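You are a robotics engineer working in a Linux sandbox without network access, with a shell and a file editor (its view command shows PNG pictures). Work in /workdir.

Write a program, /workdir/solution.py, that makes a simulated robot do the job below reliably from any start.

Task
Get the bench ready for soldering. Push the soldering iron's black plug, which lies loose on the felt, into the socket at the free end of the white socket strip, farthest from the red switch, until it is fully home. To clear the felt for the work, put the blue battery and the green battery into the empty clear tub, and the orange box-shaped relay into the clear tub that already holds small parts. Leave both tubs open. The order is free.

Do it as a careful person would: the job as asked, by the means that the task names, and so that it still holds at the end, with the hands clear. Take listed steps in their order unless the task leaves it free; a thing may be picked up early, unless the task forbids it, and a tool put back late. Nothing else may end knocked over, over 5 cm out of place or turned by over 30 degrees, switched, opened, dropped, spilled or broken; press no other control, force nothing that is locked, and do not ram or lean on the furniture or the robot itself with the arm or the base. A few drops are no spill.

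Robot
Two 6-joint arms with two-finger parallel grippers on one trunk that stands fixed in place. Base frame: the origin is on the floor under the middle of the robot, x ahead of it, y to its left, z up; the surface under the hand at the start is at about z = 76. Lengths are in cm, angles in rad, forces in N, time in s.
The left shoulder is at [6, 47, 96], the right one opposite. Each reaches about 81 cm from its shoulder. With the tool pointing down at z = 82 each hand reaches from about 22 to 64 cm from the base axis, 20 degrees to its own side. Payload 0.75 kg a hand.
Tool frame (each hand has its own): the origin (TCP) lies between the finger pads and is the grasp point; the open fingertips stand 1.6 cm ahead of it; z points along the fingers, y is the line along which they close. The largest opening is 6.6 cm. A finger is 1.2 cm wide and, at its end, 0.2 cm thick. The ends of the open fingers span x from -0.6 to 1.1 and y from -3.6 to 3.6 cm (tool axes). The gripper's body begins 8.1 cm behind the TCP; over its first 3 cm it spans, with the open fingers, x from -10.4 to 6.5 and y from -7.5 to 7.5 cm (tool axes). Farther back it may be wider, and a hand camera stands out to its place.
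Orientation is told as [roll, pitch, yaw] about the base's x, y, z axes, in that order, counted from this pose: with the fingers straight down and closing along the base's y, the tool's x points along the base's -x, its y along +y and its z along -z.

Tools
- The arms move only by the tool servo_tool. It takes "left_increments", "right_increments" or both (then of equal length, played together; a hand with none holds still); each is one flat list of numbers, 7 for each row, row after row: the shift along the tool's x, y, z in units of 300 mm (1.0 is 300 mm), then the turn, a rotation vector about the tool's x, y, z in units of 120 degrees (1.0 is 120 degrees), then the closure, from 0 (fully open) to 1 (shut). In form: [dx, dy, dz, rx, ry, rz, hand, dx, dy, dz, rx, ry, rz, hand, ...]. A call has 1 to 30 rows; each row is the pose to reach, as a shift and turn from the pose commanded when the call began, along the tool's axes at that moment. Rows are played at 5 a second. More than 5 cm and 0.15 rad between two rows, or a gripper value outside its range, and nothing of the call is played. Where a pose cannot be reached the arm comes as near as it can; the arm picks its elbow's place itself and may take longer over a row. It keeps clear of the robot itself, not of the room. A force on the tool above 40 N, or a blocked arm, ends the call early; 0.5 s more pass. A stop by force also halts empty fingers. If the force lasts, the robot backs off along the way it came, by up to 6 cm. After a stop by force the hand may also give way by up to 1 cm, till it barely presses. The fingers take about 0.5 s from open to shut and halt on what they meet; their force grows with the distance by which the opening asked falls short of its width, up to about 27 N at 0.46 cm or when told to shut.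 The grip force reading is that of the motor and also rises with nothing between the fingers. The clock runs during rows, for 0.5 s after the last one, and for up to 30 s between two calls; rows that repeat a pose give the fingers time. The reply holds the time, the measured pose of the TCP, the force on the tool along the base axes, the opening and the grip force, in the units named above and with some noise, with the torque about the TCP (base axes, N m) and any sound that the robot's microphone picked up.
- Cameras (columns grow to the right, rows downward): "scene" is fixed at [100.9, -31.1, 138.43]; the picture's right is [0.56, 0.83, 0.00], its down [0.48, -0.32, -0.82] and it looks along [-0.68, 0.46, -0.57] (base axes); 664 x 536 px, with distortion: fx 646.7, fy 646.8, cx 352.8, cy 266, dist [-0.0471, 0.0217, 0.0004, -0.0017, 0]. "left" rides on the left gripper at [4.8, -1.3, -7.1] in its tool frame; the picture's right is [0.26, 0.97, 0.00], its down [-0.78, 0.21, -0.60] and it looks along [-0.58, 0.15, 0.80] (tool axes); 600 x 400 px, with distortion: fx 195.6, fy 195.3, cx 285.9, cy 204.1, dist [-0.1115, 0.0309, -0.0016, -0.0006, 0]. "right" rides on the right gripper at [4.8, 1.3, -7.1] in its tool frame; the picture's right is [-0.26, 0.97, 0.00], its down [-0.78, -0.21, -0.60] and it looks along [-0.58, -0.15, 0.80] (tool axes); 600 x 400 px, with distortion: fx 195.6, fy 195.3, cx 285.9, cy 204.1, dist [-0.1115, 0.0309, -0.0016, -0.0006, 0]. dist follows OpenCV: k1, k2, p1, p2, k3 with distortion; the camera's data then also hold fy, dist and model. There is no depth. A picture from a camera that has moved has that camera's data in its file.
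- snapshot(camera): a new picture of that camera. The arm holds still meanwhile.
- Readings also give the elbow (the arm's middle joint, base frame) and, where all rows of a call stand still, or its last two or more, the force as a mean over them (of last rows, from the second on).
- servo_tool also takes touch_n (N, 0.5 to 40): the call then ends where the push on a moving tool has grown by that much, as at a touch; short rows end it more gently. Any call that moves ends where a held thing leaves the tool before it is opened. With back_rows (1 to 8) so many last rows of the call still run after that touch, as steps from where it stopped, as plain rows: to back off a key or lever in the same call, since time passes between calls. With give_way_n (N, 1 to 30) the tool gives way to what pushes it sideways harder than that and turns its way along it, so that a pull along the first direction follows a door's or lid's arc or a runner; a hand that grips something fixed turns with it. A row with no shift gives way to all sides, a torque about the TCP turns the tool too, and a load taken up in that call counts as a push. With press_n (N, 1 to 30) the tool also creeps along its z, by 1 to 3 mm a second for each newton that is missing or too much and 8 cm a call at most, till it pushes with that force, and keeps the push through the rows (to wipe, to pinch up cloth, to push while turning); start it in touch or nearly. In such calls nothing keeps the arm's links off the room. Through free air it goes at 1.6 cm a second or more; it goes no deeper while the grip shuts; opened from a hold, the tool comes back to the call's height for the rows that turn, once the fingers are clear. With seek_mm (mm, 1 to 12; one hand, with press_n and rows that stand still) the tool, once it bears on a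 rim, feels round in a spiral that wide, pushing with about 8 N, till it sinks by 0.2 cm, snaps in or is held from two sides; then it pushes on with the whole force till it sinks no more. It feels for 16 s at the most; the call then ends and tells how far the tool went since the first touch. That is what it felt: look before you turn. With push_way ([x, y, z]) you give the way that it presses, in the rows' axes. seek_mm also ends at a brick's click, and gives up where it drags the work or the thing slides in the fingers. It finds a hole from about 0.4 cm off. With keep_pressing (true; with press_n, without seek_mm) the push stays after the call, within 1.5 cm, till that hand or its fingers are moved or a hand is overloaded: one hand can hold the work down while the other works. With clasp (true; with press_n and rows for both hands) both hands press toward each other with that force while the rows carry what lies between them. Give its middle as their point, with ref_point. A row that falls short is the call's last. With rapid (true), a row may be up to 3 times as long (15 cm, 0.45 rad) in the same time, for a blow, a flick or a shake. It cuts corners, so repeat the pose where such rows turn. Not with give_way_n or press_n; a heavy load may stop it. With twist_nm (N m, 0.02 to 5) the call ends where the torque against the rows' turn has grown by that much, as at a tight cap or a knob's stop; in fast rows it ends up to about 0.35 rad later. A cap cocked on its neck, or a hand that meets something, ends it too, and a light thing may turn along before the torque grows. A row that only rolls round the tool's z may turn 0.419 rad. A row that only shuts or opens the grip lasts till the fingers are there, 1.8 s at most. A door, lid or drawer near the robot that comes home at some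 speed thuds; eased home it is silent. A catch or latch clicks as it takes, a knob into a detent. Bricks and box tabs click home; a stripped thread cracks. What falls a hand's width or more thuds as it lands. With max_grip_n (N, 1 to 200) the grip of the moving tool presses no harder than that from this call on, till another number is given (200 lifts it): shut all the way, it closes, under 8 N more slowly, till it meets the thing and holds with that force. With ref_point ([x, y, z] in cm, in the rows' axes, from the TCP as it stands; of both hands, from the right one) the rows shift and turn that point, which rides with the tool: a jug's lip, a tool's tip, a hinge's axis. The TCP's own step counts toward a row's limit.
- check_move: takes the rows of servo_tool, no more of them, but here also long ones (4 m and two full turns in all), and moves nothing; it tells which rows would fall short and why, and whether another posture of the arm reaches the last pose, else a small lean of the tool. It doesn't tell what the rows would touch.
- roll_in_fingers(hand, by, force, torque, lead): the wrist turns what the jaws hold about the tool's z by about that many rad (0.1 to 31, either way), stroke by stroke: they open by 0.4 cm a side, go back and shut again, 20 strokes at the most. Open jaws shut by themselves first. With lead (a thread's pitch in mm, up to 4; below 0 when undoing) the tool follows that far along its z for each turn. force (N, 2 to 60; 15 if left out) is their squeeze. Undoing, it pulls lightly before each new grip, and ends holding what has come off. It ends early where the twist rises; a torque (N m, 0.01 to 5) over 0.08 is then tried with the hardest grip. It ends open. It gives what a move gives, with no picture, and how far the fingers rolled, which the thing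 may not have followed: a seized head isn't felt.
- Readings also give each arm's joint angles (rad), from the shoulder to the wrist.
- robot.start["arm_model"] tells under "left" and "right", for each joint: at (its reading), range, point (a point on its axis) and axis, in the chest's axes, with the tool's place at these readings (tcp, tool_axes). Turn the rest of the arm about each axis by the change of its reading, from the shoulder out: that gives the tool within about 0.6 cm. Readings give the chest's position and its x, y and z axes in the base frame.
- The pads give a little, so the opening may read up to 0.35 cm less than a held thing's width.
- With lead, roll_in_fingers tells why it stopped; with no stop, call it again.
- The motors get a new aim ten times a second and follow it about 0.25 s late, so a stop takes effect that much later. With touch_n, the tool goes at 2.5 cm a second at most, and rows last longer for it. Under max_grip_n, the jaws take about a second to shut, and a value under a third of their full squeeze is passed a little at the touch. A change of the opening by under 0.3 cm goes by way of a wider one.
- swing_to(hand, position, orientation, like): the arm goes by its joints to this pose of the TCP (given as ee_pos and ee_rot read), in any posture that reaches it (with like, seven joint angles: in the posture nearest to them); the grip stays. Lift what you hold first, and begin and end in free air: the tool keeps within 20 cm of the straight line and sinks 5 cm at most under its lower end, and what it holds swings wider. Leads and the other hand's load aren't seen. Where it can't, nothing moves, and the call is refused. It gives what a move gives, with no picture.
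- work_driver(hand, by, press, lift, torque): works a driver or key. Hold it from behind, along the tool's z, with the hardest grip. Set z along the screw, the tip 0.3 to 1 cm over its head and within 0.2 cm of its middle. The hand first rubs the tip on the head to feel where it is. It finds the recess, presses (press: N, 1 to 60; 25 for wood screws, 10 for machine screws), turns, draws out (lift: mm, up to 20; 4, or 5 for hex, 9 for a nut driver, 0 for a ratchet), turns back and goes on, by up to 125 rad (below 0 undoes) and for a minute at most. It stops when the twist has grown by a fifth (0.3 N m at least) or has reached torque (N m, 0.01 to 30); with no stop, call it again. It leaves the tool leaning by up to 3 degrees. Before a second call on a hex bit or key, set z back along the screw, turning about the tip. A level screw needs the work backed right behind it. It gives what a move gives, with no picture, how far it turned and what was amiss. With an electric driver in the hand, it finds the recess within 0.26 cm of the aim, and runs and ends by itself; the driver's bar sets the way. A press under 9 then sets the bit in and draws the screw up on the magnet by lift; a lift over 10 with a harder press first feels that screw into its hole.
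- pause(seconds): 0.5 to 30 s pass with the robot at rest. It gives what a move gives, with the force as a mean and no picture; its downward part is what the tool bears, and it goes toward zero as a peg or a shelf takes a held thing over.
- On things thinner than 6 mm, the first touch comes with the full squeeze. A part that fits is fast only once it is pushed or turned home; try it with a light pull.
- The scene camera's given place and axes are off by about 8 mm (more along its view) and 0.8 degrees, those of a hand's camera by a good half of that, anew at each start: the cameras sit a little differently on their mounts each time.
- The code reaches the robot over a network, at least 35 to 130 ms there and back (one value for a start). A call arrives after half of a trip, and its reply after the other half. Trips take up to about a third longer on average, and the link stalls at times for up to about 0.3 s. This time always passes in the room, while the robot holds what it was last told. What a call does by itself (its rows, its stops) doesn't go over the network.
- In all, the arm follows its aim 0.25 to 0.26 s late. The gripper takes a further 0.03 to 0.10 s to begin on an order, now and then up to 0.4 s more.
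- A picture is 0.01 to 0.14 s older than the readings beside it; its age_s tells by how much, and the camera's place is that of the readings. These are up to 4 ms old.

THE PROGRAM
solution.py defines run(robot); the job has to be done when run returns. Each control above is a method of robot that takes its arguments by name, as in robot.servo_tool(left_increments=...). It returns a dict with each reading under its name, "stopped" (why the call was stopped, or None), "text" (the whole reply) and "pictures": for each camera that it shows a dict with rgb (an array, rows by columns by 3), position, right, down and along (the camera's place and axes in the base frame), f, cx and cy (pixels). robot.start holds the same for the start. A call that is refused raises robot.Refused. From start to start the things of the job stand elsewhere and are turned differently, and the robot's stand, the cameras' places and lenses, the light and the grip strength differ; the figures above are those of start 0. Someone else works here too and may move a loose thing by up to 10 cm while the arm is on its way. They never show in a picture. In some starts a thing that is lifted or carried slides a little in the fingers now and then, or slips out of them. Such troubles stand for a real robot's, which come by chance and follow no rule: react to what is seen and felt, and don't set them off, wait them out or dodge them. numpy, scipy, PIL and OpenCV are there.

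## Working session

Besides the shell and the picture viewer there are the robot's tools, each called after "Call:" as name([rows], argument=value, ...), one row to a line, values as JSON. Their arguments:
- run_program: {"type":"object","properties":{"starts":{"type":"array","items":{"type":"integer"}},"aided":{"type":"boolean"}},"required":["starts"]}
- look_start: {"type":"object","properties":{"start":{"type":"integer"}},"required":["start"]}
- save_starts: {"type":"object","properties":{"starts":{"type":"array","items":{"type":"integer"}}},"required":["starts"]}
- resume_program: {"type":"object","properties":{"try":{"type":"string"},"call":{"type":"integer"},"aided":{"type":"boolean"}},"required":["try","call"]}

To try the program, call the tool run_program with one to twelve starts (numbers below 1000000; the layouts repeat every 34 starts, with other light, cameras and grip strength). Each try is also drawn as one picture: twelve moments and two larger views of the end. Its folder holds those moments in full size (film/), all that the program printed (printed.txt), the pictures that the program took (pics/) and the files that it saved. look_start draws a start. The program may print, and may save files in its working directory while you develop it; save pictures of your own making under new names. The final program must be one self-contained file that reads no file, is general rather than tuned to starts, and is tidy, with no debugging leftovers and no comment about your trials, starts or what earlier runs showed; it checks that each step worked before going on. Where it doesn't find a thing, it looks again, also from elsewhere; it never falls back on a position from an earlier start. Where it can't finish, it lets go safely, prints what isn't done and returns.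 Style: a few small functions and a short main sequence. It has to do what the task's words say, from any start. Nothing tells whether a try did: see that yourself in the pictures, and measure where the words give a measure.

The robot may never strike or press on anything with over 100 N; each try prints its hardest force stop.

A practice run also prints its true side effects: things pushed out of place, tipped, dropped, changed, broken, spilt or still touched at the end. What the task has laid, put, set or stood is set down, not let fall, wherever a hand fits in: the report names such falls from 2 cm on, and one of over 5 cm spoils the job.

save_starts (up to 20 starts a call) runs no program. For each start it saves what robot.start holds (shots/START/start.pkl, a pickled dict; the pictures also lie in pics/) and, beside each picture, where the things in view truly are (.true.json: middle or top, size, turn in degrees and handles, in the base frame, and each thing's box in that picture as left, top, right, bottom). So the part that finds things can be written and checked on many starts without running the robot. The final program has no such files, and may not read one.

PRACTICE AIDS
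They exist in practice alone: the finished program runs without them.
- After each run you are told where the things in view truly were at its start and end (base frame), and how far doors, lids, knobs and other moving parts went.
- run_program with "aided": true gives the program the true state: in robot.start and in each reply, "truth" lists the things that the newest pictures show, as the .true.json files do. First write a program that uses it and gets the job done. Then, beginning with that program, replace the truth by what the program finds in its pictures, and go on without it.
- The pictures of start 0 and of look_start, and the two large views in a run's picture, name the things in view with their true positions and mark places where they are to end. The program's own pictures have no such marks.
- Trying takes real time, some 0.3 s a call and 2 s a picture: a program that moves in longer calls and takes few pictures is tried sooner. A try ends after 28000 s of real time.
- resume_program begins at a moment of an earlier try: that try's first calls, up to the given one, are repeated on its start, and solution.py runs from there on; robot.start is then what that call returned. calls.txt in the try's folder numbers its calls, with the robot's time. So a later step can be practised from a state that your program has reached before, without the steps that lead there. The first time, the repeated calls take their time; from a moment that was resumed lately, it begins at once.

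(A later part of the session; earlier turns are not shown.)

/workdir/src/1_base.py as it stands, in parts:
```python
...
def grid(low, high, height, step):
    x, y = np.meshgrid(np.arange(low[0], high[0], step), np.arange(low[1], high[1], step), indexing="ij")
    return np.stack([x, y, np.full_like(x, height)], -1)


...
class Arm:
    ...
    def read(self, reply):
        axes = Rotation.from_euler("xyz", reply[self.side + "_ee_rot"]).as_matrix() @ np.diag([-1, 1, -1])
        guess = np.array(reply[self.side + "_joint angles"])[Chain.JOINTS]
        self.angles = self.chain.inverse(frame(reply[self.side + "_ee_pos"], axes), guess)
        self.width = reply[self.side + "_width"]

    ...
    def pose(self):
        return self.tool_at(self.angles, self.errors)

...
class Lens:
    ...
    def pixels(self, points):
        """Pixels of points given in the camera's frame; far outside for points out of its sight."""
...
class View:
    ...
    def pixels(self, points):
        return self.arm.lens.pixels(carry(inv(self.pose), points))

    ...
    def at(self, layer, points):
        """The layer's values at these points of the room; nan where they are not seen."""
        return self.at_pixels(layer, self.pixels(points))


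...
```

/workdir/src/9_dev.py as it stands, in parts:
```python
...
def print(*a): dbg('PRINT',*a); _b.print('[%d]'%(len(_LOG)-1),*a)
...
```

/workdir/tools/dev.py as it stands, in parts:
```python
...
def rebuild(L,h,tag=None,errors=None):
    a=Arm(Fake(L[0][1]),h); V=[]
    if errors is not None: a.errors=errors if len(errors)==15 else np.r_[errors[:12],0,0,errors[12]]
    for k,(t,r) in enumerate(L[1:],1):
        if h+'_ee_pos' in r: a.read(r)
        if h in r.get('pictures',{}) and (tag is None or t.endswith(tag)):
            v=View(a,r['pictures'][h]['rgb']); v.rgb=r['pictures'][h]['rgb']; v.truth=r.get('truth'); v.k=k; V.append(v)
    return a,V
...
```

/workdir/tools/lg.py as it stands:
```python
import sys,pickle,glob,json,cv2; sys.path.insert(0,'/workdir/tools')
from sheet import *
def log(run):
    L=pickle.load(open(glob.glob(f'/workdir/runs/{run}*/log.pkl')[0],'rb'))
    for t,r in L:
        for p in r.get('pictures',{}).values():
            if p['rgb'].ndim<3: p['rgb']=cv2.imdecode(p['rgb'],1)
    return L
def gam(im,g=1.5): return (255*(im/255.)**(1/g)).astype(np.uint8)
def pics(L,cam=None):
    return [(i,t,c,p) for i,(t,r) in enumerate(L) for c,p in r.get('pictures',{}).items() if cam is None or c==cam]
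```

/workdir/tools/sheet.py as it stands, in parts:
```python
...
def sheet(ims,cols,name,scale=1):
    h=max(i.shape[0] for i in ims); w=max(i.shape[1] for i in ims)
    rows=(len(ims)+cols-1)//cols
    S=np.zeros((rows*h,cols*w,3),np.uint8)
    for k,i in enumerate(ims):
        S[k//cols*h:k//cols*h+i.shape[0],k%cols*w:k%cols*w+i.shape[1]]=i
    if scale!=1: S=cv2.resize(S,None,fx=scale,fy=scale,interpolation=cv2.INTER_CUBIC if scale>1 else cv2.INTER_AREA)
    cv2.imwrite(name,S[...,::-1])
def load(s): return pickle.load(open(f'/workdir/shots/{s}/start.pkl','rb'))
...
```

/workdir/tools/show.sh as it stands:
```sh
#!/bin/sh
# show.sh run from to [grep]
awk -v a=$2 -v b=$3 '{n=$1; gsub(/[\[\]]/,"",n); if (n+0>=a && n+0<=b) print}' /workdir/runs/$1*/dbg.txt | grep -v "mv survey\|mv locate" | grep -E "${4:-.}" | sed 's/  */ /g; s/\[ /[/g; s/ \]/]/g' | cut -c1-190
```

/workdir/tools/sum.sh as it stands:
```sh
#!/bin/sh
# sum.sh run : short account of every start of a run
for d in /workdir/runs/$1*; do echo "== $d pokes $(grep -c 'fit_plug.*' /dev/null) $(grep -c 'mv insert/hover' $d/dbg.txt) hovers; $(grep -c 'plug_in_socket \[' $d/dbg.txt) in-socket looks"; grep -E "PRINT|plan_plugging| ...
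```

Call:
run_program(starts=[109,110,124,102,123,122], aided=true)

```text
start 109: the program ran to its end; ended at 463 s after 326 calls; force stops 0; side effects: none; picture: runs/019_start109/film.png
truly, at the start (base frame, cm): soldering iron plug middle [44.9, -0.9, 78.1], turned -102.0 degrees; socket middle [65.0, 19.0, 79.6], turned 90.0 degrees; penlight battery middle [54.4, -2.1, 76.7], turned -60.0 degrees; lidded spare tub middle [35.0, 14.7, 78.7], turned 107.0 degrees; penlight battery middle [58.8, 13.9, 76.7], turned -74.0 degrees; orange power relay middle [36.7, -19.7, 77.0], turned 130.0 degrees; clear parts tub middle [49.0, -11.0, 78.8], turned 90.0 degrees; small yellow transformer middle [46.4, -10.2, 77.0], turned 55.0 degrees; blue relay middle [49.1, -11.1, 78.3], turned -128.0 degrees; black capacitor middle [47.3, -13.3, 77.0], turned -145.0 degrees; dark green capacitor middle [47.1, -8.5, 77.0], turned 90.0 degrees; pale yellow disc capacitor middle [48.5, -8.9, 77.6], turned 109.0 degrees; dark purple capacitor middle [48.1, -10.8, 77.0], turned 140.0 degrees; dark grey inductor middle [48.7, -8.8, 76.9], turned 90.0 degrees; long black capacitor middle [49.9, -11.5, 77.0], turned 142.0 degrees; red film capacitor middle [50.1, -8.1, 76.7], turned 160.0 degrees
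truly, at the end (base frame, cm): soldering iron plug middle [64.2, 19.0, 80.4], turned -90.0 degrees; socket middle [65.0, 19.0, 79.6], turned 90.0 degrees; penlight battery middle [35.3, 14.3, 77.1], turned -40.0 degrees; lidded spare tub middle [35.1, 14.6, 78.7], turned 107.0 degrees; penlight battery middle [34.7, 14.7, 78.4], turned -120.0 degrees; orange power relay middle [50.2, -8.9, 78.2], turned 153.0 degrees; clear parts tub middle [49.0, -11.0, 78.8], turned 90.0 degrees; fume fan vanes middle [44.0, 60.3, 102.5], turned to -0.0 degrees (shut 0.0, open 180.0); cross screwdriver middle [35.0, -45.0, 77.5], turned 90.0 degrees; fume fan speed dial middle [44.0, 57.5, 80.7], turned to 0.0 degrees (shut 0.0, open 120.0); fume fan middle [44.0, 64.5, 95.9], turned 0.0 degrees; third right parts cabinet drawer middle [11.5, 70.9, 102.2], slid to 0.0 (shut 0.0, open 12.5); second right parts cabinet drawer middle [11.5, 70.9, 109.5], slid to 0.0 (shut 0.0, open 12.5); fume fan cord middle [52.9, 47.1, 77.0]; bottom right parts cabinet drawer middle [11.5, 70.9, 94.9], slid to 0.0 (shut 0.0, open 12.5); black capacitor middle [47.4, -13.3, 77.0], turned -145.0 degrees
truly, parts that move: fume fan vanes turns from 0 (shut) to 180 (open) degrees: -0 at the start, -0 to -0 on the way, -0 at the end; fume fan speed dial turns from 0 (shut) to 120 (open) degrees: 0 at the start, 0 to 0 on the way, 0 at the end; tweezers leg turns from 0 (shut) to 5 (open) degrees: -0 at the start, -0 to -0 on the way, -0 at the end; third right parts cabinet drawer slides from 0 (shut) to 125 (open) mm: 0 at the start, 0 to 0 on the way, 0 at the end; second right parts cabinet drawer slides from 0 (shut) to 125 (open) mm: 0 at the start, 0 to 0 on the way, 0 at the end; bottom right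 parts cabinet drawer slides from 0 (shut) to 125 (open) mm: 0 at the start, 0 to 0 on the way, 0 at the end; bench mains switch turns from -12 (shut) to 12 (open) degrees: -12 at the start, -12 to -12 on the way, -12 at the end; multimeter dial turns from 0 (shut) to 180 (open) degrees: 0 at the start, 0 to 0 on the way, 0 at the end
[326] The bench is ready.

start 110: the program ran to its end; ended at 477 s after 324 calls; force stops 0; side effects: none; picture: runs/019_start110/film.png
truly, at the start (base frame, cm): soldering iron plug middle [54.2, -3.0, 78.1], turned 140.0 degrees; socket middle [65.0, 14.0, 79.6], turned 90.0 degrees; penlight battery middle [43.6, 2.3, 76.7], turned 26.0 degrees; lidded spare tub middle [52.1, 23.0, 78.7], turned 124.0 degrees; penlight battery middle [57.9, 10.0, 76.7], turned 60.0 degrees; orange power relay middle [40.8, -34.1, 77.0], turned 138.0 degrees; clear parts tub middle [49.0, -16.0, 78.8], turned 90.0 degrees; blue relay middle [49.1, -16.1, 78.3], turned -128.0 degrees; small yellow transformer middle [46.4, -15.2, 77.0], turned 55.0 degrees; black capacitor middle [47.3, -18.3, 77.0], turned -145.0 degrees; pale yellow disc capacitor middle [48.5, -13.9, 77.6], turned 109.0 degrees; dark green capacitor middle [47.1, -13.5, 77.0], turned 90.0 degrees; dark purple capacitor middle [48.1, -15.8, 77.0], turned 140.0 degrees; dark grey inductor middle [48.7, -13.8, 76.9], turned 90.0 degrees; long black capacitor middle [49.9, -16.5, 77.0], turned 142.0 degrees; red film capacitor middle [50.1, -13.1, 76.7], turned 160.0 degrees
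truly, at the end (base frame, cm): soldering iron plug middle [65.8, 14.0, 80.4], turned 90.0 degrees; socket middle [65.0, 14.0, 79.6], turned 90.0 degrees; penlight battery middle [52.8, 22.9, 77.1], turned -20.0 degrees; lidded spare tub middle [52.2, 23.1, 78.7], turned 124.0 degrees; penlight battery middle [52.1, 23.2, 78.4], turned -100.0 degrees; orange power relay middle [49.2, -15.5, 80.1], turned 152.0 degrees; clear parts tub middle [49.0, -16.0, 78.8], turned 90.0 degrees; fume fan vanes middle [44.0, 55.3, 102.5], turned to -0.0 degrees (shut 0.0, open 180.0); cross screwdriver middle [35.0, -50.0, 77.5], turned 90.0 degrees; fume fan middle [44.0, 59.5, 95.9], turned 0.0 degrees; fume fan speed dial middle [44.0, 52.5, 80.7], turned to 0.0 degrees (shut 0.0, open 120.0); third right parts cabinet drawer middle [11.5, 65.9, 102.2], slid to 0.0 (shut 0.0, open 12.5); second right parts cabinet drawer middle [11.5, 65.9, 109.5], slid to 0.0 (shut 0.0, open 12.5); bottom right parts cabinet drawer middle [11.5, 65.9, 94.9], slid to 0.0 (shut 0.0, open 12.5); fume fan cord middle [52.9, 42.1, 77.0]; black capacitor middle [47.4, -18.3, 77.0], turned -145.0 degrees
truly, parts that move: fume fan vanes turns from 0 (shut) to 180 (open) degrees: -0 at the start, -0 to -0 on the way, -0 at the end; tweezers leg turns from 0 (shut) to 5 (open) degrees: -0 at the start, -0 to -0 on the way, -0 at the end; fume fan speed dial turns from 0 (shut) to 120 (open) degrees: 0 at the start, 0 to 0 on the way, 0 at the end; third right parts cabinet drawer slides from 0 (shut) to 125 (open) mm: 0 at the start, 0 to 0 on the way, 0 at the end; second right parts cabinet drawer slides from 0 (shut) to 125 (open) mm: 0 at the start, 0 to 0 on the way, 0 at the end; bottom right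 parts cabinet drawer slides from 0 (shut) to 125 (open) mm: 0 at the start, 0 to 0 on the way, 0 at the end; bench mains switch turns from -12 (shut) to 12 (open) degrees: -12 at the start, -12 to -12 on the way, -12 at the end; multimeter dial turns from 0 (shut) to 180 (open) degrees: 0 at the start, 0 to 0 on the way, 0 at the end
[324] The bench is ready.

start 124: the program ran to its end; ended at 393 s after 284 calls; force stops 0; side effects: none; picture: runs/019_start124/film.png
truly, at the start (base frame, cm): soldering iron plug middle [51.9, -0.4, 78.1], turned -155.0 degrees; socket middle [65.0, 19.0, 79.6], turned 90.0 degrees; penlight battery middle [47.7, 7.8, 76.7], turned 153.0 degrees; lidded spare tub middle [42.7, 26.3, 78.7], turned 29.0 degrees; penlight battery middle [58.1, 24.9, 76.7], turned -119.0 degrees; orange power relay middle [50.4, -28.1, 77.0], turned 96.0 degrees; clear parts tub middle [49.0, -11.0, 78.8], turned 90.0 degrees; small yellow transformer middle [46.4, -10.2, 77.0], turned 55.0 degrees; blue relay middle [49.1, -11.1, 78.3], turned -128.0 degrees; pale yellow disc capacitor middle [48.5, -8.9, 77.6], turned 109.0 degrees; black capacitor middle [47.3, -13.3, 77.0], turned -145.0 degrees; dark purple capacitor middle [48.1, -10.8, 77.0], turned 140.0 degrees; long black capacitor middle [49.9, -11.5, 77.0], turned 142.0 degrees; black transistor middle [49.0, -13.8, 76.6], turned 140.0 degrees; red film capacitor middle [50.1, -8.1, 76.7], turned 160.0 degrees; small yellow capacitor middle [51.1, -12.9, 76.6], turned 97.0 degrees
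truly, at the end (base frame, cm): soldering iron plug middle [64.2, 19.0, 80.4], turned -90.0 degrees; socket middle [65.0, 19.0, 79.6], turned 90.0 degrees; penlight battery middle [42.8, 26.3, 77.1], turned 160.0 degrees; lidded spare tub middle [42.7, 26.3, 78.7], turned 29.0 degrees; penlight battery middle [42.3, 24.9, 78.0], turned 86.0 degrees; orange power relay middle [49.4, -10.6, 80.1], turned 130.0 degrees; clear parts tub middle [49.1, -11.0, 78.8], turned 90.0 degrees; fume fan vanes middle [44.0, 60.3, 102.5], turned to -0.0 degrees (shut 0.0, open 180.0); cross screwdriver middle [35.0, -45.0, 77.5], turned 90.0 degrees; fume fan speed dial middle [44.0, 57.5, 80.7], turned to 0.0 degrees (shut 0.0, open 120.0); fume fan middle [44.0, 64.5, 95.9], turned 0.0 degrees; third right parts cabinet drawer middle [11.5, 70.9, 102.2], slid to 0.0 (shut 0.0, open 12.5); fume fan cord middle [52.9, 47.1, 77.0]; bottom right parts cabinet drawer middle [11.5, 70.9, 94.9], slid to 0.0 (shut 0.0, open 12.5); black capacitor middle [47.4, -13.3, 77.0], turned -145.0 degrees; steel tweezers middle [59.2, -35.5, 76.4], turned 90.0 degrees
truly, parts that move: fume fan vanes turns from 0 (shut) to 180 (open) degrees: -0 at the start, -0 to -0 on the way, -0 at the end; tweezers leg turns from 0 (shut) to 5 (open) degrees: -0 at the start, -0 to -0 on the way, -0 at the end; fume fan speed dial turns from 0 (shut) to 120 (open) degrees: 0 at the start, 0 to 0 on the way, 0 at the end; third right parts cabinet drawer slides from 0 (shut) to 125 (open) mm: 0 at the start, 0 to 0 on the way, 0 at the end; bottom right parts cabinet drawer slides from 0 (shut) to 125 (open) mm: 0 at the start, 0 to 0 on the way, 0 at the end; bench mains switch turns from -12 (shut) to 12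 (open) degrees: -12 at the start, -12 to -12 on the way, -12 at the end; multimeter dial turns from 0 (shut) to 180 (open) degrees: 0 at the start, 0 to 0 on the way, 0 at the end
[284] The bench is ready.

start 102: the program ran to its end; ended at 416 s after 304 calls; force stops 1, the hardest at 40 N; side effects: none; picture: runs/019_start102/film.png
truly, at the start (base frame, cm): soldering iron plug middle [47.5, 0.8, 78.2], turned -87.0 degrees; socket middle [65.0, 19.0, 79.6], turned 90.0 degrees; penlight battery middle [53.5, 12.3, 76.7], turned 114.0 degrees; lidded spare tub middle [40.9, 11.3, 78.7], turned -43.0 degrees; penlight battery middle [57.8, 18.9, 76.7], turned -49.0 degrees; orange power relay middle [49.8, -21.1, 77.0], turned -20.0 degrees; clear parts tub middle [49.0, -11.0, 78.8], turned 90.0 degrees; small yellow transformer middle [46.4, -10.2, 77.0], turned 55.0 degrees; blue relay middle [49.1, -11.1, 78.3], turned -128.0 degrees; black capacitor middle [47.3, -13.3, 77.0], turned -145.0 degrees; pale yellow disc capacitor middle [48.5, -8.9, 77.6], turned 109.0 degrees; dark purple capacitor middle [48.1, -10.8, 77.0], turned 140.0 degrees; black transistor middle [49.0, -13.8, 76.6], turned 140.0 degrees; long black capacitor middle [49.9, -11.5, 77.0], turned 142.0 degrees; grey box fuse middle [50.1, -14.0, 76.6], turned 70.0 degrees; small black capacitor middle [50.9, -11.8, 76.9], turned 86.0 degrees
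truly, at the end (base frame, cm): soldering iron plug middle [64.2, 19.0, 80.4], turned -90.0 degrees; socket middle [65.0, 19.0, 79.6], turned 90.0 degrees; penlight battery middle [41.7, 10.7, 77.1], turned 140.0 degrees; lidded spare tub middle [40.9, 11.2, 78.7], turned -43.0 degrees; penlight battery middle [38.6, 10.3, 77.1], turned -71.0 degrees; orange power relay middle [49.6, -10.7, 80.1], turned -72.0 degrees; clear parts tub middle [49.1, -10.9, 78.8], turned 90.0 degrees; cross screwdriver middle [35.0, -45.0, 77.5], turned 90.0 degrees; fume fan middle [44.0, 64.5, 95.9], turned 0.0 degrees; fume fan cord middle [52.9, 47.1, 77.0]; black capacitor middle [47.4, -13.3, 77.0], turned -145.0 degrees; steel tweezers middle [59.2, -35.5, 76.4], turned 90.0 degrees; tweezers leg middle [59.8, -36.4, 76.4], turned to -0.0 degrees (shut 0.0, open 5.0); small yellow transformer middle [46.5, -10.1, 77.0], turned 55.0 degrees; black flux brush middle [56.9, -22.8, 76.4], turned 93.0 degrees; dark purple capacitor middle [48.3, -10.7, 77.0], turned 141.0 degrees
truly, parts that move: fume fan vanes turns from 0 (shut) to 180 (open) degrees: -0 at the start, -0 to -0 on the way, -0 at the end; tweezers leg turns from 0 (shut) to 5 (open) degrees: -0 at the start, -0 to -0 on the way, -0 at the end; fume fan speed dial turns from 0 (shut) to 120 (open) degrees: 0 at the start, 0 to 0 on the way, 0 at the end; bottom right parts cabinet drawer slides from 0 (shut) to 125 (open) mm: 0 at the start, 0 to 0 on the way, 0 at the end; bench mains switch turns from -12 (shut) to 12 (open) degrees: -12 at the start, -12 to -12 on the way, -12 at the end; multimeter dial turns from 0 (shut) to 180 (open) degrees: 0 at the start, 0 to 0 on the way, 0 at the end
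[276] plug: the left arm was stopped: stopped in row 10 (left hand): the force on the tool passed its limit at 40 N (the readings are from after the stop); the commanded pose is now the measured one
[304] The bench is ready.

start 123: the program ran to its end; ended at 468 s after 324 calls; force stops 0; side effects: none; picture: runs/019_start123/film.png
truly, at the start (base frame, cm): soldering iron plug middle [58.5, 8.2, 78.1], turned 151.0 degrees; socket middle [65.0, 19.0, 79.6], turned 90.0 degrees; penlight battery middle [49.5, -0.7, 76.7], turned -169.0 degrees; lidded spare tub middle [34.5, 8.0, 78.7], turned 32.0 degrees; penlight battery middle [57.0, 22.7, 76.7], turned 162.0 degrees; orange power relay middle [32.2, -16.1, 77.0], turned 171.0 degrees; clear parts tub middle [49.0, -11.0, 78.8], turned 90.0 degrees; small yellow transformer middle [46.4, -10.2, 77.0], turned 55.0 degrees; blue relay middle [49.1, -11.1, 78.3], turned -128.0 degrees; pale yellow disc capacitor middle [48.5, -8.9, 77.6], turned 109.0 degrees; black capacitor middle [47.3, -13.3, 77.0], turned -145.0 degrees; dark purple capacitor middle [48.1, -10.8, 77.0], turned 140.0 degrees; long black capacitor middle [49.9, -11.5, 77.0], turned 142.0 degrees; black transistor middle [49.0, -13.8, 76.6], turned 140.0 degrees; red film capacitor middle [50.1, -8.1, 76.7], turned 160.0 degrees; grey box fuse middle [50.1, -14.0, 76.6], turned 70.0 degrees
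truly, at the end (base frame, cm): soldering iron plug middle [65.8, 19.0, 80.4], turned 90.0 degrees; socket middle [65.0, 19.0, 79.6], turned 90.0 degrees; penlight battery middle [34.1, 7.6, 77.1], turned -119.0 degrees; lidded spare tub middle [34.4, 8.0, 78.7], turned 32.0 degrees; penlight battery middle [35.6, 7.2, 78.0], turned 138.0 degrees; orange power relay middle [49.1, -10.7, 80.0], turned -159.0 degrees; clear parts tub middle [49.0, -11.0, 78.8], turned 90.0 degrees; cross screwdriver middle [35.0, -45.0, 77.5], turned 90.0 degrees; fume fan middle [44.0, 64.5, 95.9], turned 0.0 degrees; fume fan cord middle [52.9, 47.1, 77.0]; steel tweezers middle [59.2, -35.5, 76.4], turned 90.0 degrees; grey box fuse middle [50.2, -14.0, 76.6], turned 70.0 degrees; tweezers leg middle [59.8, -36.4, 76.4], turned to -0.0 degrees (shut 0.0, open 5.0); small yellow transformer middle [46.4, -10.2, 77.0], turned 55.0 degrees; black flux brush middle [56.9, -22.8, 76.4], turned 93.0 degrees; fume fan plug middle [64.2, 36.6, 80.4], turned -90.0 degrees
truly, parts that move: fume fan vanes turns from 0 (shut) to 180 (open) degrees: -0 at the start, -0 to -0 on the way, -0 at the end; tweezers leg turns from 0 (shut) to 5 (open) degrees: -0 at the start, -0 to -0 on the way, -0 at the end; fume fan speed dial turns from 0 (shut) to 120 (open) degrees: 0 at the start, 0 to 0 on the way, 0 at the end; bench mains switch turns from -12 (shut) to 12 (open) degrees: -12 at the start, -12 to -12 on the way, -12 at the end; multimeter dial turns from 0 (shut) to 180 (open) degrees: 0 at the start, 0 to 0 on the way, 0 at the end; bottom right parts cabinet drawer slides from 0 (shut) to 125 (open) mm: 0 at the start, 0 to 0 on the way, 0 at the end; third right parts cabinet drawer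 slides from 0 (shut) to 125 (open) mm: 0 at the start, 0 to 0 on the way, 0 at the end; second right parts cabinet drawer slides from 0 (shut) to 125 (open) mm: 0 at the start, 0 to 0 on the way, 0 at the end
[324] The bench is ready.

start 122: the program ran to its end; ended at 497 s after 352 calls; force stops 0; side effects: none; picture: runs/019_start122/film.png
truly, at the start (base frame, cm): soldering iron plug middle [58.6, 5.5, 78.1], turned -62.0 degrees; socket middle [65.0, 19.0, 79.6], turned 90.0 degrees; penlight battery middle [37.7, 5.0, 76.7], turned -127.0 degrees; lidded spare tub middle [44.9, 26.0, 78.7], turned -179.0 degrees; penlight battery middle [50.5, 12.8, 76.7], turned 179.0 degrees; orange power relay middle [47.1, -28.2, 77.0], turned -119.0 degrees; clear parts tub middle [49.0, -11.0, 78.8], turned 90.0 degrees; small yellow transformer middle [46.4, -10.1, 77.0], turned 55.0 degrees; dark green capacitor middle [47.1, -8.5, 77.0], turned 90.0 degrees; blue relay middle [49.1, -11.1, 78.3], turned -128.0 degrees; pale yellow disc capacitor middle [48.5, -8.9, 77.6], turned 109.0 degrees; black capacitor middle [47.3, -13.3, 77.0], turned -145.0 degrees; dark purple capacitor middle [48.1, -10.8, 77.0], turned 140.0 degrees; dark grey inductor middle [48.7, -8.8, 76.9], turned 90.0 degrees; long black capacitor middle [49.9, -11.5, 77.0], turned 142.0 degrees; black transistor middle [49.0, -13.8, 76.6], turned 140.0 degrees
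truly, at the end (base frame, cm): soldering iron plug middle [64.2, 19.0, 80.4], turned -90.0 degrees; socket middle [65.0, 19.0, 79.6], turned 90.0 degrees; penlight battery middle [45.4, 25.8, 77.1], turned -19.0 degrees; lidded spare tub middle [45.0, 26.0, 78.7], turned -179.0 degrees; penlight battery middle [45.6, 27.5, 77.9], turned 83.0 degrees; orange power relay middle [46.9, -11.7, 78.6], turned -114.0 degrees; clear parts tub middle [49.0, -11.0, 78.8], turned 90.0 degrees; fume fan vanes middle [44.0, 60.3, 102.5], turned to -0.0 degrees (shut 0.0, open 180.0); cross screwdriver middle [35.0, -45.0, 77.5], turned 90.0 degrees; fume fan speed dial middle [44.0, 57.5, 80.7], turned to 0.0 degrees (shut 0.0, open 120.0); fume fan middle [44.0, 64.5, 95.9], turned 0.0 degrees; third right parts cabinet drawer middle [11.5, 70.9, 102.2], slid to 0.0 (shut 0.0, open 12.5); fume fan cord middle [52.8, 47.1, 77.0]; second right parts cabinet drawer middle [11.5, 70.9, 109.5], slid to 0.0 (shut 0.0, open 12.5); bottom right parts cabinet drawer middle [11.5, 70.9, 94.9], slid to 0.0 (shut 0.0, open 12.5); black capacitor middle [47.3, -13.4, 77.0], turned -141.0 degrees
truly, parts that move: fume fan vanes turns from 0 (shut) to 180 (open) degrees: -0 at the start, -0 to -0 on the way, -0 at the end; fume fan speed dial turns from 0 (shut) to 120 (open) degrees: 0 at the start, 0 to 0 on the way, 0 at the end; tweezers leg turns from 0 (shut) to 5 (open) degrees: -0 at the start, -0 to -0 on the way, -0 at the end; third right parts cabinet drawer slides from 0 (shut) to 125 (open) mm: 0 at the start, 0 to 0 on the way, 0 at the end; second right parts cabinet drawer slides from 0 (shut) to 125 (open) mm: 0 at the start, 0 to 0 on the way, 0 at the end; bottom right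 parts cabinet drawer slides from 0 (shut) to 125 (open) mm: 0 at the start, 0 to 0 on the way, 0 at the end; bench mains switch turns from -12 (shut) to 12 (open) degrees: -12 at the start, -12 to -12 on the way, -12 at the end; multimeter dial turns from 0 (shut) to 180 (open) degrees: 0 at the start, 0 to 0 on the way, 0 at the end
[117] relay: the relay is not where it was
[352] The bench is ready.
```

```bash
cd /workdir; tools/sum.sh 019; tools/show.sh 019_start102 270 280 | tail -22
```

```text
== /workdir/runs/019_start102 pokes 0 4 hovers; 9 in-socket looks
[229] plan_plugging 2.26 grip w3.4 az162 lean30 [65.74 19.39 80.09] y-179.7 t0.0
[276] PRINT plug: the left arm was stopped: stopped in row 10 (left hand): the force on the tool passed its limit at 40 N (the readings are from after
[304] PRINT The bench is ready.
== /workdir/runs/019_start109 pokes 0 5 hovers; 6 in-socket looks
[270] plan_plugging 0.78 grip w3.4 az168 lean36 [65.41 19.02 79.88] y-179.8 t0.0
[326] PRINT The bench is ready.
== /workdir/runs/019_start110 pokes 0 5 hovers; 10 in-socket looks
[229] plan_plugging inf None None
[229] plan_shifting 3.89 right grip w3.4 az18 lean27 [46.15 0.08 76.] y-0.3 t0.0 
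[269] plan_plugging 0.79 grip w3.4 az-24 lean36 [64.58 13.61 79.79] y-0.3 t0.0
[324] PRINT The bench is ready.
== /workdir/runs/019_start122 pokes 0 6 hovers; 9 in-socket looks
[117] PRINT relay: the relay is not where it was
[252] plan_plugging inf None None
[252] plan_shifting 5.62 left grip w0.9 az90 lean36 [52.17 9.74 76.] y-152.3 t0.0 
[293] plan_plugging 1.87 grip w3.4 az162 lean33 [64.84 18.91 79.94] y179.8 t0.0
[352] PRINT The bench is ready.
== /workdir/runs/019_start123 pokes 0 7 hovers; 9 in-socket looks
[229] plan_plugging inf None None
[229] plan_shifting 4.62 left grip w0.9 az-90 lean36 [54.87 9.98 76.] y10.9 t0.0 
[266] plan_plugging 1.38 grip w3.4 az-30 lean36 [64.71 18.64 80.02] y-0.2 t0.0
[324] PRINT The bench is ready.
== /workdir/runs/019_start124 pokes 0 5 hovers; 6 in-socket looks
[229] plan_plugging 2.09 grip w3.4 az-180 lean36 [64.65 19.27 79.89] y-179.7 t0.0
[284] PRINT The bench is ready.
[270] mv push_home/hover [65.42 19.53 85.39] err [-0.02 0.05 -0.07] [-0.2 0.1 -0.] F [3.0, -2.3, 5.5] w 0.0
[271] mv push_home/hover [65.42 19.53 85.29] err [0.03 -0.12 0.05] [0.1 0. -0.] F [-21.6, 10.4, 1.1] w 0.0
[272] mv push_home/hover [65.42 19.53 85.24] err [0.15 0.03 0.13] [-0.1 -0. -0.] F [11.2, -6.1, -6.1] w 0.0
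[273] mv push_home/hover [65.42 19.53 85.19] err [0.14 0.02 0.18] [-0.1 -0. 0.1] F [24.1, -10.5, -4.8] w 0.0
[274] mv push_home/hover [65.42 19.53 85.19] err [-0.03 0.01 -0.03] [-0. 0.1 0.1] F [23.5, -10.7, -4.5] w 0.0
[275] mv push_home [65.42 19.53 84.3] err [0.03 -0.02 0.74] [-0.1 -0.4 -0.3] F [-7.0, 4.4, 10.7] w 0.0
[276] PRINT plug: the left arm was stopped: stopped in row 10 (left hand): the force on the tool passed its limit at 40 N (the readings are from after the stop); the commanded pose is now th
[277] mv clear_hand [65.74 19.4 86.] err [0.24 -0.28 1.69] [-0.6 -1.5 0.] F [-0.2, 0.3, -8.4] w 0.0
[279] mv plug_in_socket [62.05 21.16 88.82] err [0.23 -0.01 0.88] [-0.3 -1. -0.] F [-24.9, 8.8, -2.4] w 6.54
```

```bash
cd /workdir && tools/show.sh 019_start122 55 175 "find_|PRINT|plan_|lies|lower" | cut -c1-170
```

```text
[55] find_tub parts tub [48.8 -11. 76.] y0.0 t0.0 TRUE [([49.0, -11.0, 78.8], 90.0, 0)]
[55] lies_in relay False 
[61] find_part relay [47.02 -28.37 77.] y63.4 t0.0 TRUE [([47.1, -28.2, 77.0], -119.0, 0)]
[61] plan_stowing relay c0.1 right [47.11 -28.19 77.7] y-116.6 t0.0 w2.9 o4.5 True 
[64] find_part relay [47. -28.28 77.] y61.4 t0.0 TRUE [([47.1, -28.2, 77.0], -119.0, 0)]
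[69] mv pick_part/lower [47.11 -28.19 79.65] err [0.03 0.06 -0.04] [0. -0.3 0.1] F [4.5, 2.0, 5.6] w 4.49
[70] mv pick_part/lower [47.11 -28.19 79.3] err [0.17 0.11 0.14] [0.2 -0.4 0.4] F [-11.5, -5.8, 5.4] w 4.49
[71] mv pick_part/lower [47.11 -28.19 78.95] err [0.05 0.05 0.02] [-0.1 0. 0.] F [3.0, 1.5, 4.3] w 4.49
[72] mv pick_part/lower [47.11 -28.19 78.6] err [0.12 0.1 0.03] [0. -0.3 0.2] F [1.1, 0.5, 6.9] w 4.49
[73] mv pick_part/lower [47.11 -28.19 78.25] err [0.01 0.11 0.07] [0.2 0.1 0.] F [-0.1, 1.1, 5.0] w 4.49
[74] mv pick_part/lower [47.11 -28.19 77.9] err [-0.02 -0. 0.02] [-0.2 0.2 0.] F [-2.6, -1.3, 5.1] w 4.49
[75] mv pick_part/lower [47.11 -28.19 77.7] err [-0.02 0.08 0.13] [-0.2 0.1 0.2] F [3.6, 1.0, 5.5] w 4.49
[75] lower 0.13 
[81] find_tub parts tub [48.6 -11.2 76.] y0.0 t0.0 TRUE [([49.0, -11.0, 78.8], 90.0, 0)]
[86] mv put_in_tub/set_down/lower [48.95 -10.87 81.08] err [0.06 -0.13 -0.18] [-0.4 -0.2 -0.3] F [4.7, 3.8, 5.2] w 2.39
[87] mv put_in_tub/set_down/lower [48.95 -10.87 80.73] err [-0.02 0.01 -0.07] [0.1 -0.2 0.] F [5.1, 3.8, 6.0] w 2.39
[88] mv put_in_tub/set_down/lower [48.95 -10.87 80.38] err [0.03 0.06 0.28] [-0. -0.1 0.] F [-20.8, -15.9, 4.3] w 2.39
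[89] mv put_in_tub/set_down/lower [48.95 -10.87 80.03] err [0.08 0.12 0.5] [0.6 -0.7 0.2] F [14.5, 13.3, 13.8] w 2.39
[89] lower 2.58 
[99] find_tub parts tub [48.8 -11. 76.] y0.0 t0.0 TRUE [([49.0, -10.9, 78.8], 90.0, 0)]
[99] lies_in relay False 
[105] find_part relay None TRUE [([46.9, -11.7, 78.6], -114.0, 3)]
[111] find_part relay None TRUE [([46.9, -11.7, 78.6], -114.0, 3)]
[117] find_part relay None TRUE [([46.9, -11.7, 78.6], -114.0, 3)]
[117] PRINT relay: the relay is not where it was
[124] find_tub parts tub [48.8 -11. 76.] y0.0 t0.0 TRUE [([49.0, -10.9, 78.8], 90.0, 0)]
[124] lies_in relay True 
[131] find_tub empty tub [44.8 26. 76.] y0.0 t0.0 TRUE [([44.9, 26.0, 78.7], -179.0, 0)]
[131] lies_in blue battery False 
[137] find_part blue battery [37.55 5.07 76.7] y51.8 t0.0 TRUE [([37.7, 5.0, 76.7], -127.0, 0), ([50.5, 12.8, 76.7], 179.0, 0)]
[137] plan_stowing blue battery c0.4 left [37.43 4.91 77.7] y51.8 t0.0 w1.4 o3.0 True 
[140] find_part blue battery [37.52 4.97 76.7] y51.7 t0.0 TRUE [([37.7, 5.0, 76.7], -127.0, 0), ([50.5, 12.8, 76.7], 179.0, 0)]
[144] mv pick_part/lower [37.43 4.91 79.35] err [-0.04 0.09 -0.08] [0.3 0.2 -0.] F [1.1, -0.8, 4.5] w 3.0
[145] mv pick_part/lower [37.43 4.91 79.] err [-0.08 0.07 -0.15] [0.3 0.2 -0.1] F [-3.8, 6.5, 4.7] w 3.0
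[146] mv pick_part/lower [37.43 4.91 78.65] err [0.06 -0.03 -0.02] [-0.1 -0.1 0.1] F [3.8, -4.7, 4.9] w 3.0
[147] mv pick_part/lower [37.43 4.91 78.3] err [0.08 -0.08 0.] [-0.2 -0.2 -0.2] F [3.5, -4.7, 4.8] w 3.0
[148] mv pick_part/lower [37.43 4.91 77.95] err [0.08 -0.08 0.06] [-0.3 -0.3 0.1] F [2.9, -3.2, 4.9] w 3.0
[149] mv pick_part/lower [37.43 4.91 77.7] err [0.08 -0.12 0.09] [-0.3 -0.3 0.1] F [4.4, -4.1, 5.9] w 3.0
[149] lower 0.09 
[155] find_tub empty tub [44.8 26. 76.] y0.0 t0.0 TRUE [([44.9, 26.0, 78.7], -179.0, 0)]
[160] mv put_in_tub/set_down/lower [44.99 25.93 81.23] err [0.05 -0.04 -0.2] [0.2 0.2 0.3] F [-13.4, 5.4, 2.9] w 1.26
[161] mv put_in_tub/set_down/lower [44.99 25.93 80.88] err [0.08 -0.03 0.08] [-0. -0.1 0.3] F [14.5, -7.9, -4.1] w 1.26
[162] mv put_in_tub/set_down/lower [44.99 25.93 80.53] err [-0.03 -0.02 -0.14] [-0. 0.2 0.2] F [-0.8, 0.4, 4.0] w 1.26
[163] mv put_in_tub/set_down/lower [44.99 25.93 80.18] err [-0.04 0.01 -0.09] [-0. 0.2 0.2] F [0.3, -0.9, 5.8] w 1.26
[164] mv put_in_tub/set_down/lower [44.99 25.93 79.83] err [-0.04 0.03 -0.12] [0. 0.4 -0.] F [-0.9, -1.0, 5.3] w 1.26
[165] mv put_in_tub/set_down/lower [44.99 25.93 79.48] err [-0.02 0.01 -0.25] [0. 0.2 0.3] F [4.5, -2.8, 4.4] w 1.26
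[166] mv put_in_tub/set_down/lower [44.99 25.93 79.13] err [-0.09 0.06 -0.21] [0.2 0.4 0.2] F [-0.1, 0.7, 5.6] w 1.26
[167] mv put_in_tub/set_down/lower [44.99 25.93 78.78] err [-0.04 0.02 -0.2] [0.2 0.4 0.1] F [-0.7, 0.6, 5.6] w 1.26
[168] mv put_in_tub/set_down/lower [44.99 25.93 78.43] err [0.06 -0.02 0.03] [0.1 0.1 -0.] F [3.0, -2.1, 6.0] w 1.26
[169] mv put_in_tub/set_down/lower [44.99 25.93 78.08] err [0.15 -0.07 0.31] [-0.2 -0.2 -0.] F [3.0, -2.3, 10.6] w 1.26
[170] mv put_in_tub/set_down/lower [44.99 25.93 77.95] err [0.18 -0.09 0.42] [-0.2 -0.3 0.] F [0.6, 0.3, 12.8] w 1.26
[170] lower 0.42 
```

View /workdir/runs/019_start110/film.png

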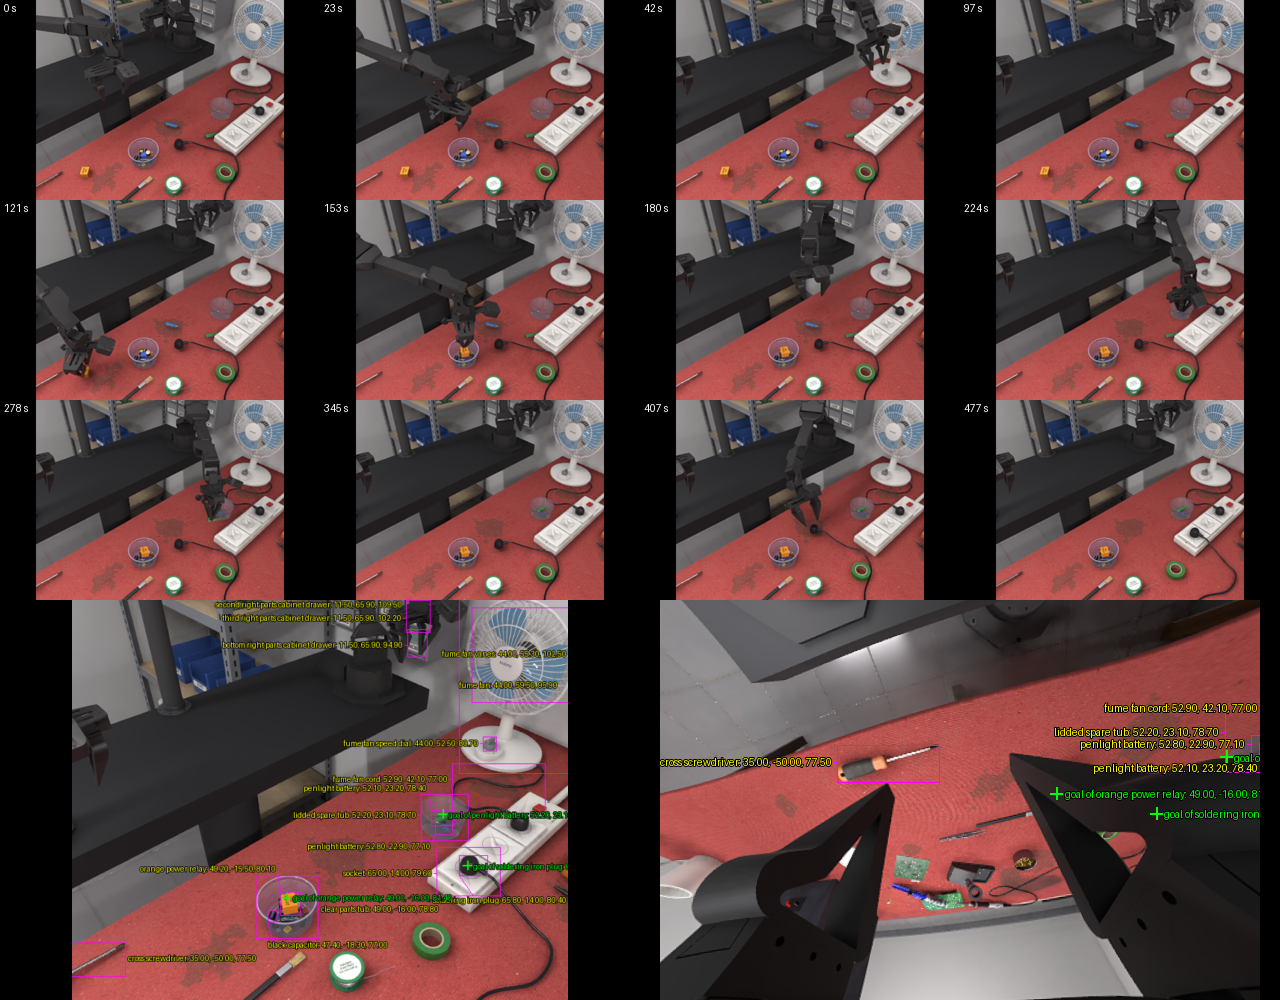

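```bash
cd /workdir && cat tools/dev.py | head -40; cat > tools/moved.py <<'E'
"""bystanders' displacement from the truth in logs: moved.py RUNPREFIX..."""
import sys,glob,pickle,numpy as np
for pre in sys.argv[1:]:
  for d in sorted(glob.glob(f'/workdir/runs/{pre}*')):
    try: L=pickle.load(open(d+'/log.pkl','rb'))
    except Exception as e: continue
    first={};last={}
    for i,(t,r) in enumerate(L):
        for x in r.get('truth',[]):
            if 'centre' not in x: continue
            first.setdefault(x['name'],x); last[x['name']]=(i,x)
    out=[]
    for n,x in first.items():
        if any(k in n for k in('penlight','power relay','iron plug','cord')): continue
        i,y=last[n]; dd=np.linalg.norm(np.subtract(x['centre'],y['centre'])); dy=((y.get('yaw') or 0)-(x.get('yaw') or 0)+180)%360-180
        if dd>0.8 or abs(dy)>10: out.append('%s %.1f %.0fdeg'%(n,dd,dy))
    print(d[-12:],'; '.join(out)); del L
E
python tools/moved.py 019 018 017 016 015 014
```

```text
"""offline helpers: load src parts, rebuild arms/views from logs"""
import sys,glob,time,os; sys.path[:0]=['/workdir/tools']
from lg import log,pics,gam,sheet,lab,named,load,truth,pickle
for f in sorted(glob.glob('/workdir/src/[0-8]*.py')): exec(compile(open(f).read(),f,'exec'))
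np.set_printoptions(precision=2,suppress=True,linewidth=190)
class Fake:
    def __init__(s,st): s.start=st
def rebuild(L,h,tag=None,errors=None):
    a=Arm(Fake(L[0][1]),h); V=[]
    if errors is not None: a.errors=errors if len(errors)==15 else np.r_[errors[:12],0,0,errors[12]]
    for k,(t,r) in enumerate(L[1:],1):
        if h+'_ee_pos' in r: a.read(r)
        if h in r.get('pictures',{}) and (tag is None or t.endswith(tag)):
            v=View(a,r['pictures'][h]['rgb']); v.rgb=r['pictures'][h]['rgb']; v.truth=r.get('truth'); v.k=k; V.append(v)
    return a,V
def tr(T,n): return [np.array(t['centre']+[t['yaw']]) for t in T if t['name']==n]
def last_truth(L,k=None):
    T={}
    for t,r in L[:k]:
        for x in r.get('truth',[]):
            key=x['name']
            if key=='penlight battery':
                key+=str(min(range(2),key=lambda i: norm(np.subtract(T[key+str(i)]['centre'],x['centre'])) if key+str(i) in T else 2.5))
            if key=='socket' and key in T and T[key]['centre'][1]<x['centre'][1]: continue
            T[key]=x
    return T
def dataset(starts,run='012'):
    for s in starts:
        L=log('%s_start%d'%(run,s)); D={'s':s,'L':L}
        for h in ('left','right'):
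            a,V=rebuild(L,h,None,pickle.load(open('/workdir/view/err_012_%d.pkl'%s,'rb'))[h=='right'] if run=='012' else L[0][1]['errors_'+h]); D[h]=a
            for tag in ('survey','locate','look_at_socket'): D[h,tag]=[v for v in V if L[v.k][0].endswith(tag)]
        yield D
def true_plug(t):
    R=heading(t['yaw']-90); return frame(np.array(t['centre'])-R@(0.8,0,2.1),R)
def draw_plug(v,pose,box=(170,60,430,300),z=3,search=3,g=1.8):
    x0,y0,x1,y1=box; im=cv2.resize(gam(v.rgb,g)[y0:y1,x0:x1],None,fx=z,fy=z,interpolation=cv2.INTER_CUBIC)
    def pt(p): return (int(round((p[0]-x0+.5)*z-.5)),int(round((p[1]-y0+.5)*z-.5)))
    if pose is not None:
        P,N,E=plug_edges(v,pose,search)
019_start102 eight-pin chip 1.3 -30deg
019_start109 blue relay 0.9 -3deg; dark green capacitor 0.8 -11deg; pale yellow disc capacitor 1.2 -21deg; small yellow capacitor 0.3 -13deg; small black capacitor 0.9 -20deg
019_start110 insulating tape 3.2 3deg
019_start122 small yellow transformer 0.2 -11deg; blue relay 1.8 -12deg; pale yellow disc capacitor 1.0 -3deg; long black capacitor 0.9 -13deg; small black capacitor 0.9 -20deg; eight-pin chip 1.6 -29deg; solder wire reel 7.6 -56deg
019_start123 
019_start124 
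018_start100 insulating tape 1.8 2deg
/018_start72 eight-pin chip 1.4 30deg
/018_start79 eight-pin chip 1.4 30deg
/018_start86 eight-pin chip 1.4 30deg
/018_start88 eight-pin chip 1.4 -30deg
/018_start89 
/017_start69 eight-pin chip 1.3 -30deg
/017_start72 pale yellow disc capacitor 0.2 -17deg; eight-pin chip 1.3 30deg
/017_start75 eight-pin chip 1.3 -30deg
/017_start76 insulating tape 3.2 4deg; eight-pin chip 1.4 -30deg
/016_start70 eight-pin chip 1.4 -30deg
/016_start71 
/016_start73 
/016_start74 lidded spare tub 9.7 -3deg
/015_start71 
/014_start70 pale yellow disc capacitor 0.3 -17deg; eight-pin chip 1.4 30deg
/014_start71 insulating tape 0.8 4deg; eight-pin chip 1.4 -30deg
/014_start73 
/014_start74 eight-pin chip 1.3 30deg
```

```bash
cd /workdir && python - <<'E'
import pickle,numpy as np
for run,name in (('019_start122','solder wire reel'),('019_start110','insulating tape'),('017_start76','insulating tape'),('018_start100','insulating tape')):
    L=pickle.load(open(f'runs/{run}/log.pkl','rb')); prev=None; print(run)
    for i,(t,r) in enumerate(L):
        c=[(x['centre'],x['yaw']) for x in r.get('truth',[]) if x['name']==name]
        if c and c!=prev: print('  ',i,t[:40],c); prev=c
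E
```

```text
019_start122
   249 servo_tool locate [([64.8, -8.7, 77.4], 70.0)]
   282 servo_tool plug_in_socket [([65.0, -7.8, 77.4], 53.0)]
   309 servo_tool insert [([68.2, -2.0, 77.4], 14.0)]
   310 servo_tool insert [([68.2, -1.9, 77.4], 14.0)]
019_start110
   33 servo_tool locate/survey [([72.0, 0.0, 76.9], 90.0)]
   258 servo_tool plug_in_socket [([70.6, -0.5, 76.9], 94.0)]
   284 servo_tool insert [([69.2, -1.5, 76.9], 93.0)]
017_start76
   9 servo_tool locate/survey [([72.0, 0.0, 76.9], 90.0)]
   289 servo_tool plug_in_socket [([70.8, -0.4, 76.9], 95.0)]
   311 servo_tool insert [([69.2, -1.5, 76.9], 94.0)]
018_start100
   5 servo_tool measure_socket/survey [([72.0, 5.0, 76.9], 90.0)]
   177 servo_tool plug_in_socket [([70.4, 4.1, 76.9], 92.0)]
```

View /workdir/runs/019_start122/film.png

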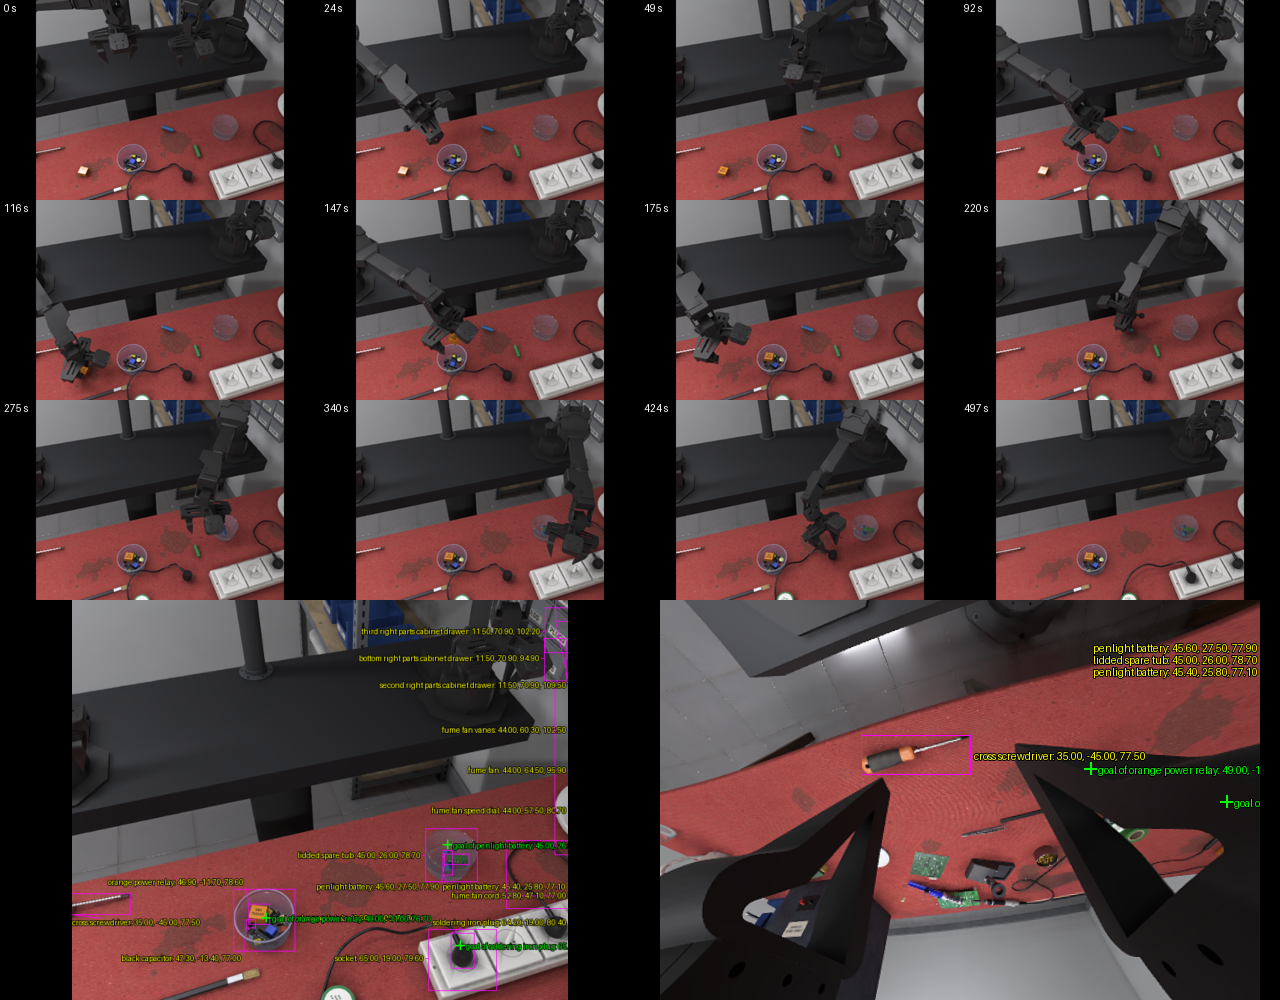

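```bash
cd /workdir; cat > tools/top.py <<'E'
exec(open('/workdir/tools/dev.py').read())
def mosaic(V,low=(34,-50),high=(96,40),step=0.15,z=76.3):
    P=grid(low,high,z,step); tot=np.zeros(P.shape); W=np.zeros(P.shape[:2])
    for v in V:
        px=v.pixels(P).astype(np.float32); im=cv2.remap(v.rgb,px[...,0],px[...,1],cv2.INTER_LINEAR).astype(float)
        ok=np.isfinite(v.at('red',P)); r=v.pose[:3,3]-P; w=ok*(r[...,2]/norm(r,axis=-1))**6/norm(r,axis=-1)**4
        tot+=im*w[...,None]**3; W+=w**3
    im=np.uint8(tot/np.maximum(W,1e-300)[...,None]); return np.ascontiguousarray(im[::-1,::-1])
def views(run,a,b):
    L=log(run); V=[]
    for h in('left','right'): V+=[v for v in rebuild(L,h,None,L[0][1]['errors_'+h])[1] if a<=v.k<=b]
    return V
E
python - <<'E'
exec(open('/workdir/tools/top.py').read())
V=views('019_start122',0,999)
ims=[mosaic([v for v in V if a<=v.k<=b]) for a,b in((0,60),(278,300),(325,999))]
sheet([gam(i,1.4) for i in ims],2,'/workdir/view/a.png',1)
print([v.k for v in V if v.k>240])
E
```

```text
[242, 244, 246, 248, 250, 252, 259, 262, 269, 271, 283, 285, 287, 289, 291, 293, 298, 300, 307, 312, 327, 329, 331, 346, 348, 350]
```

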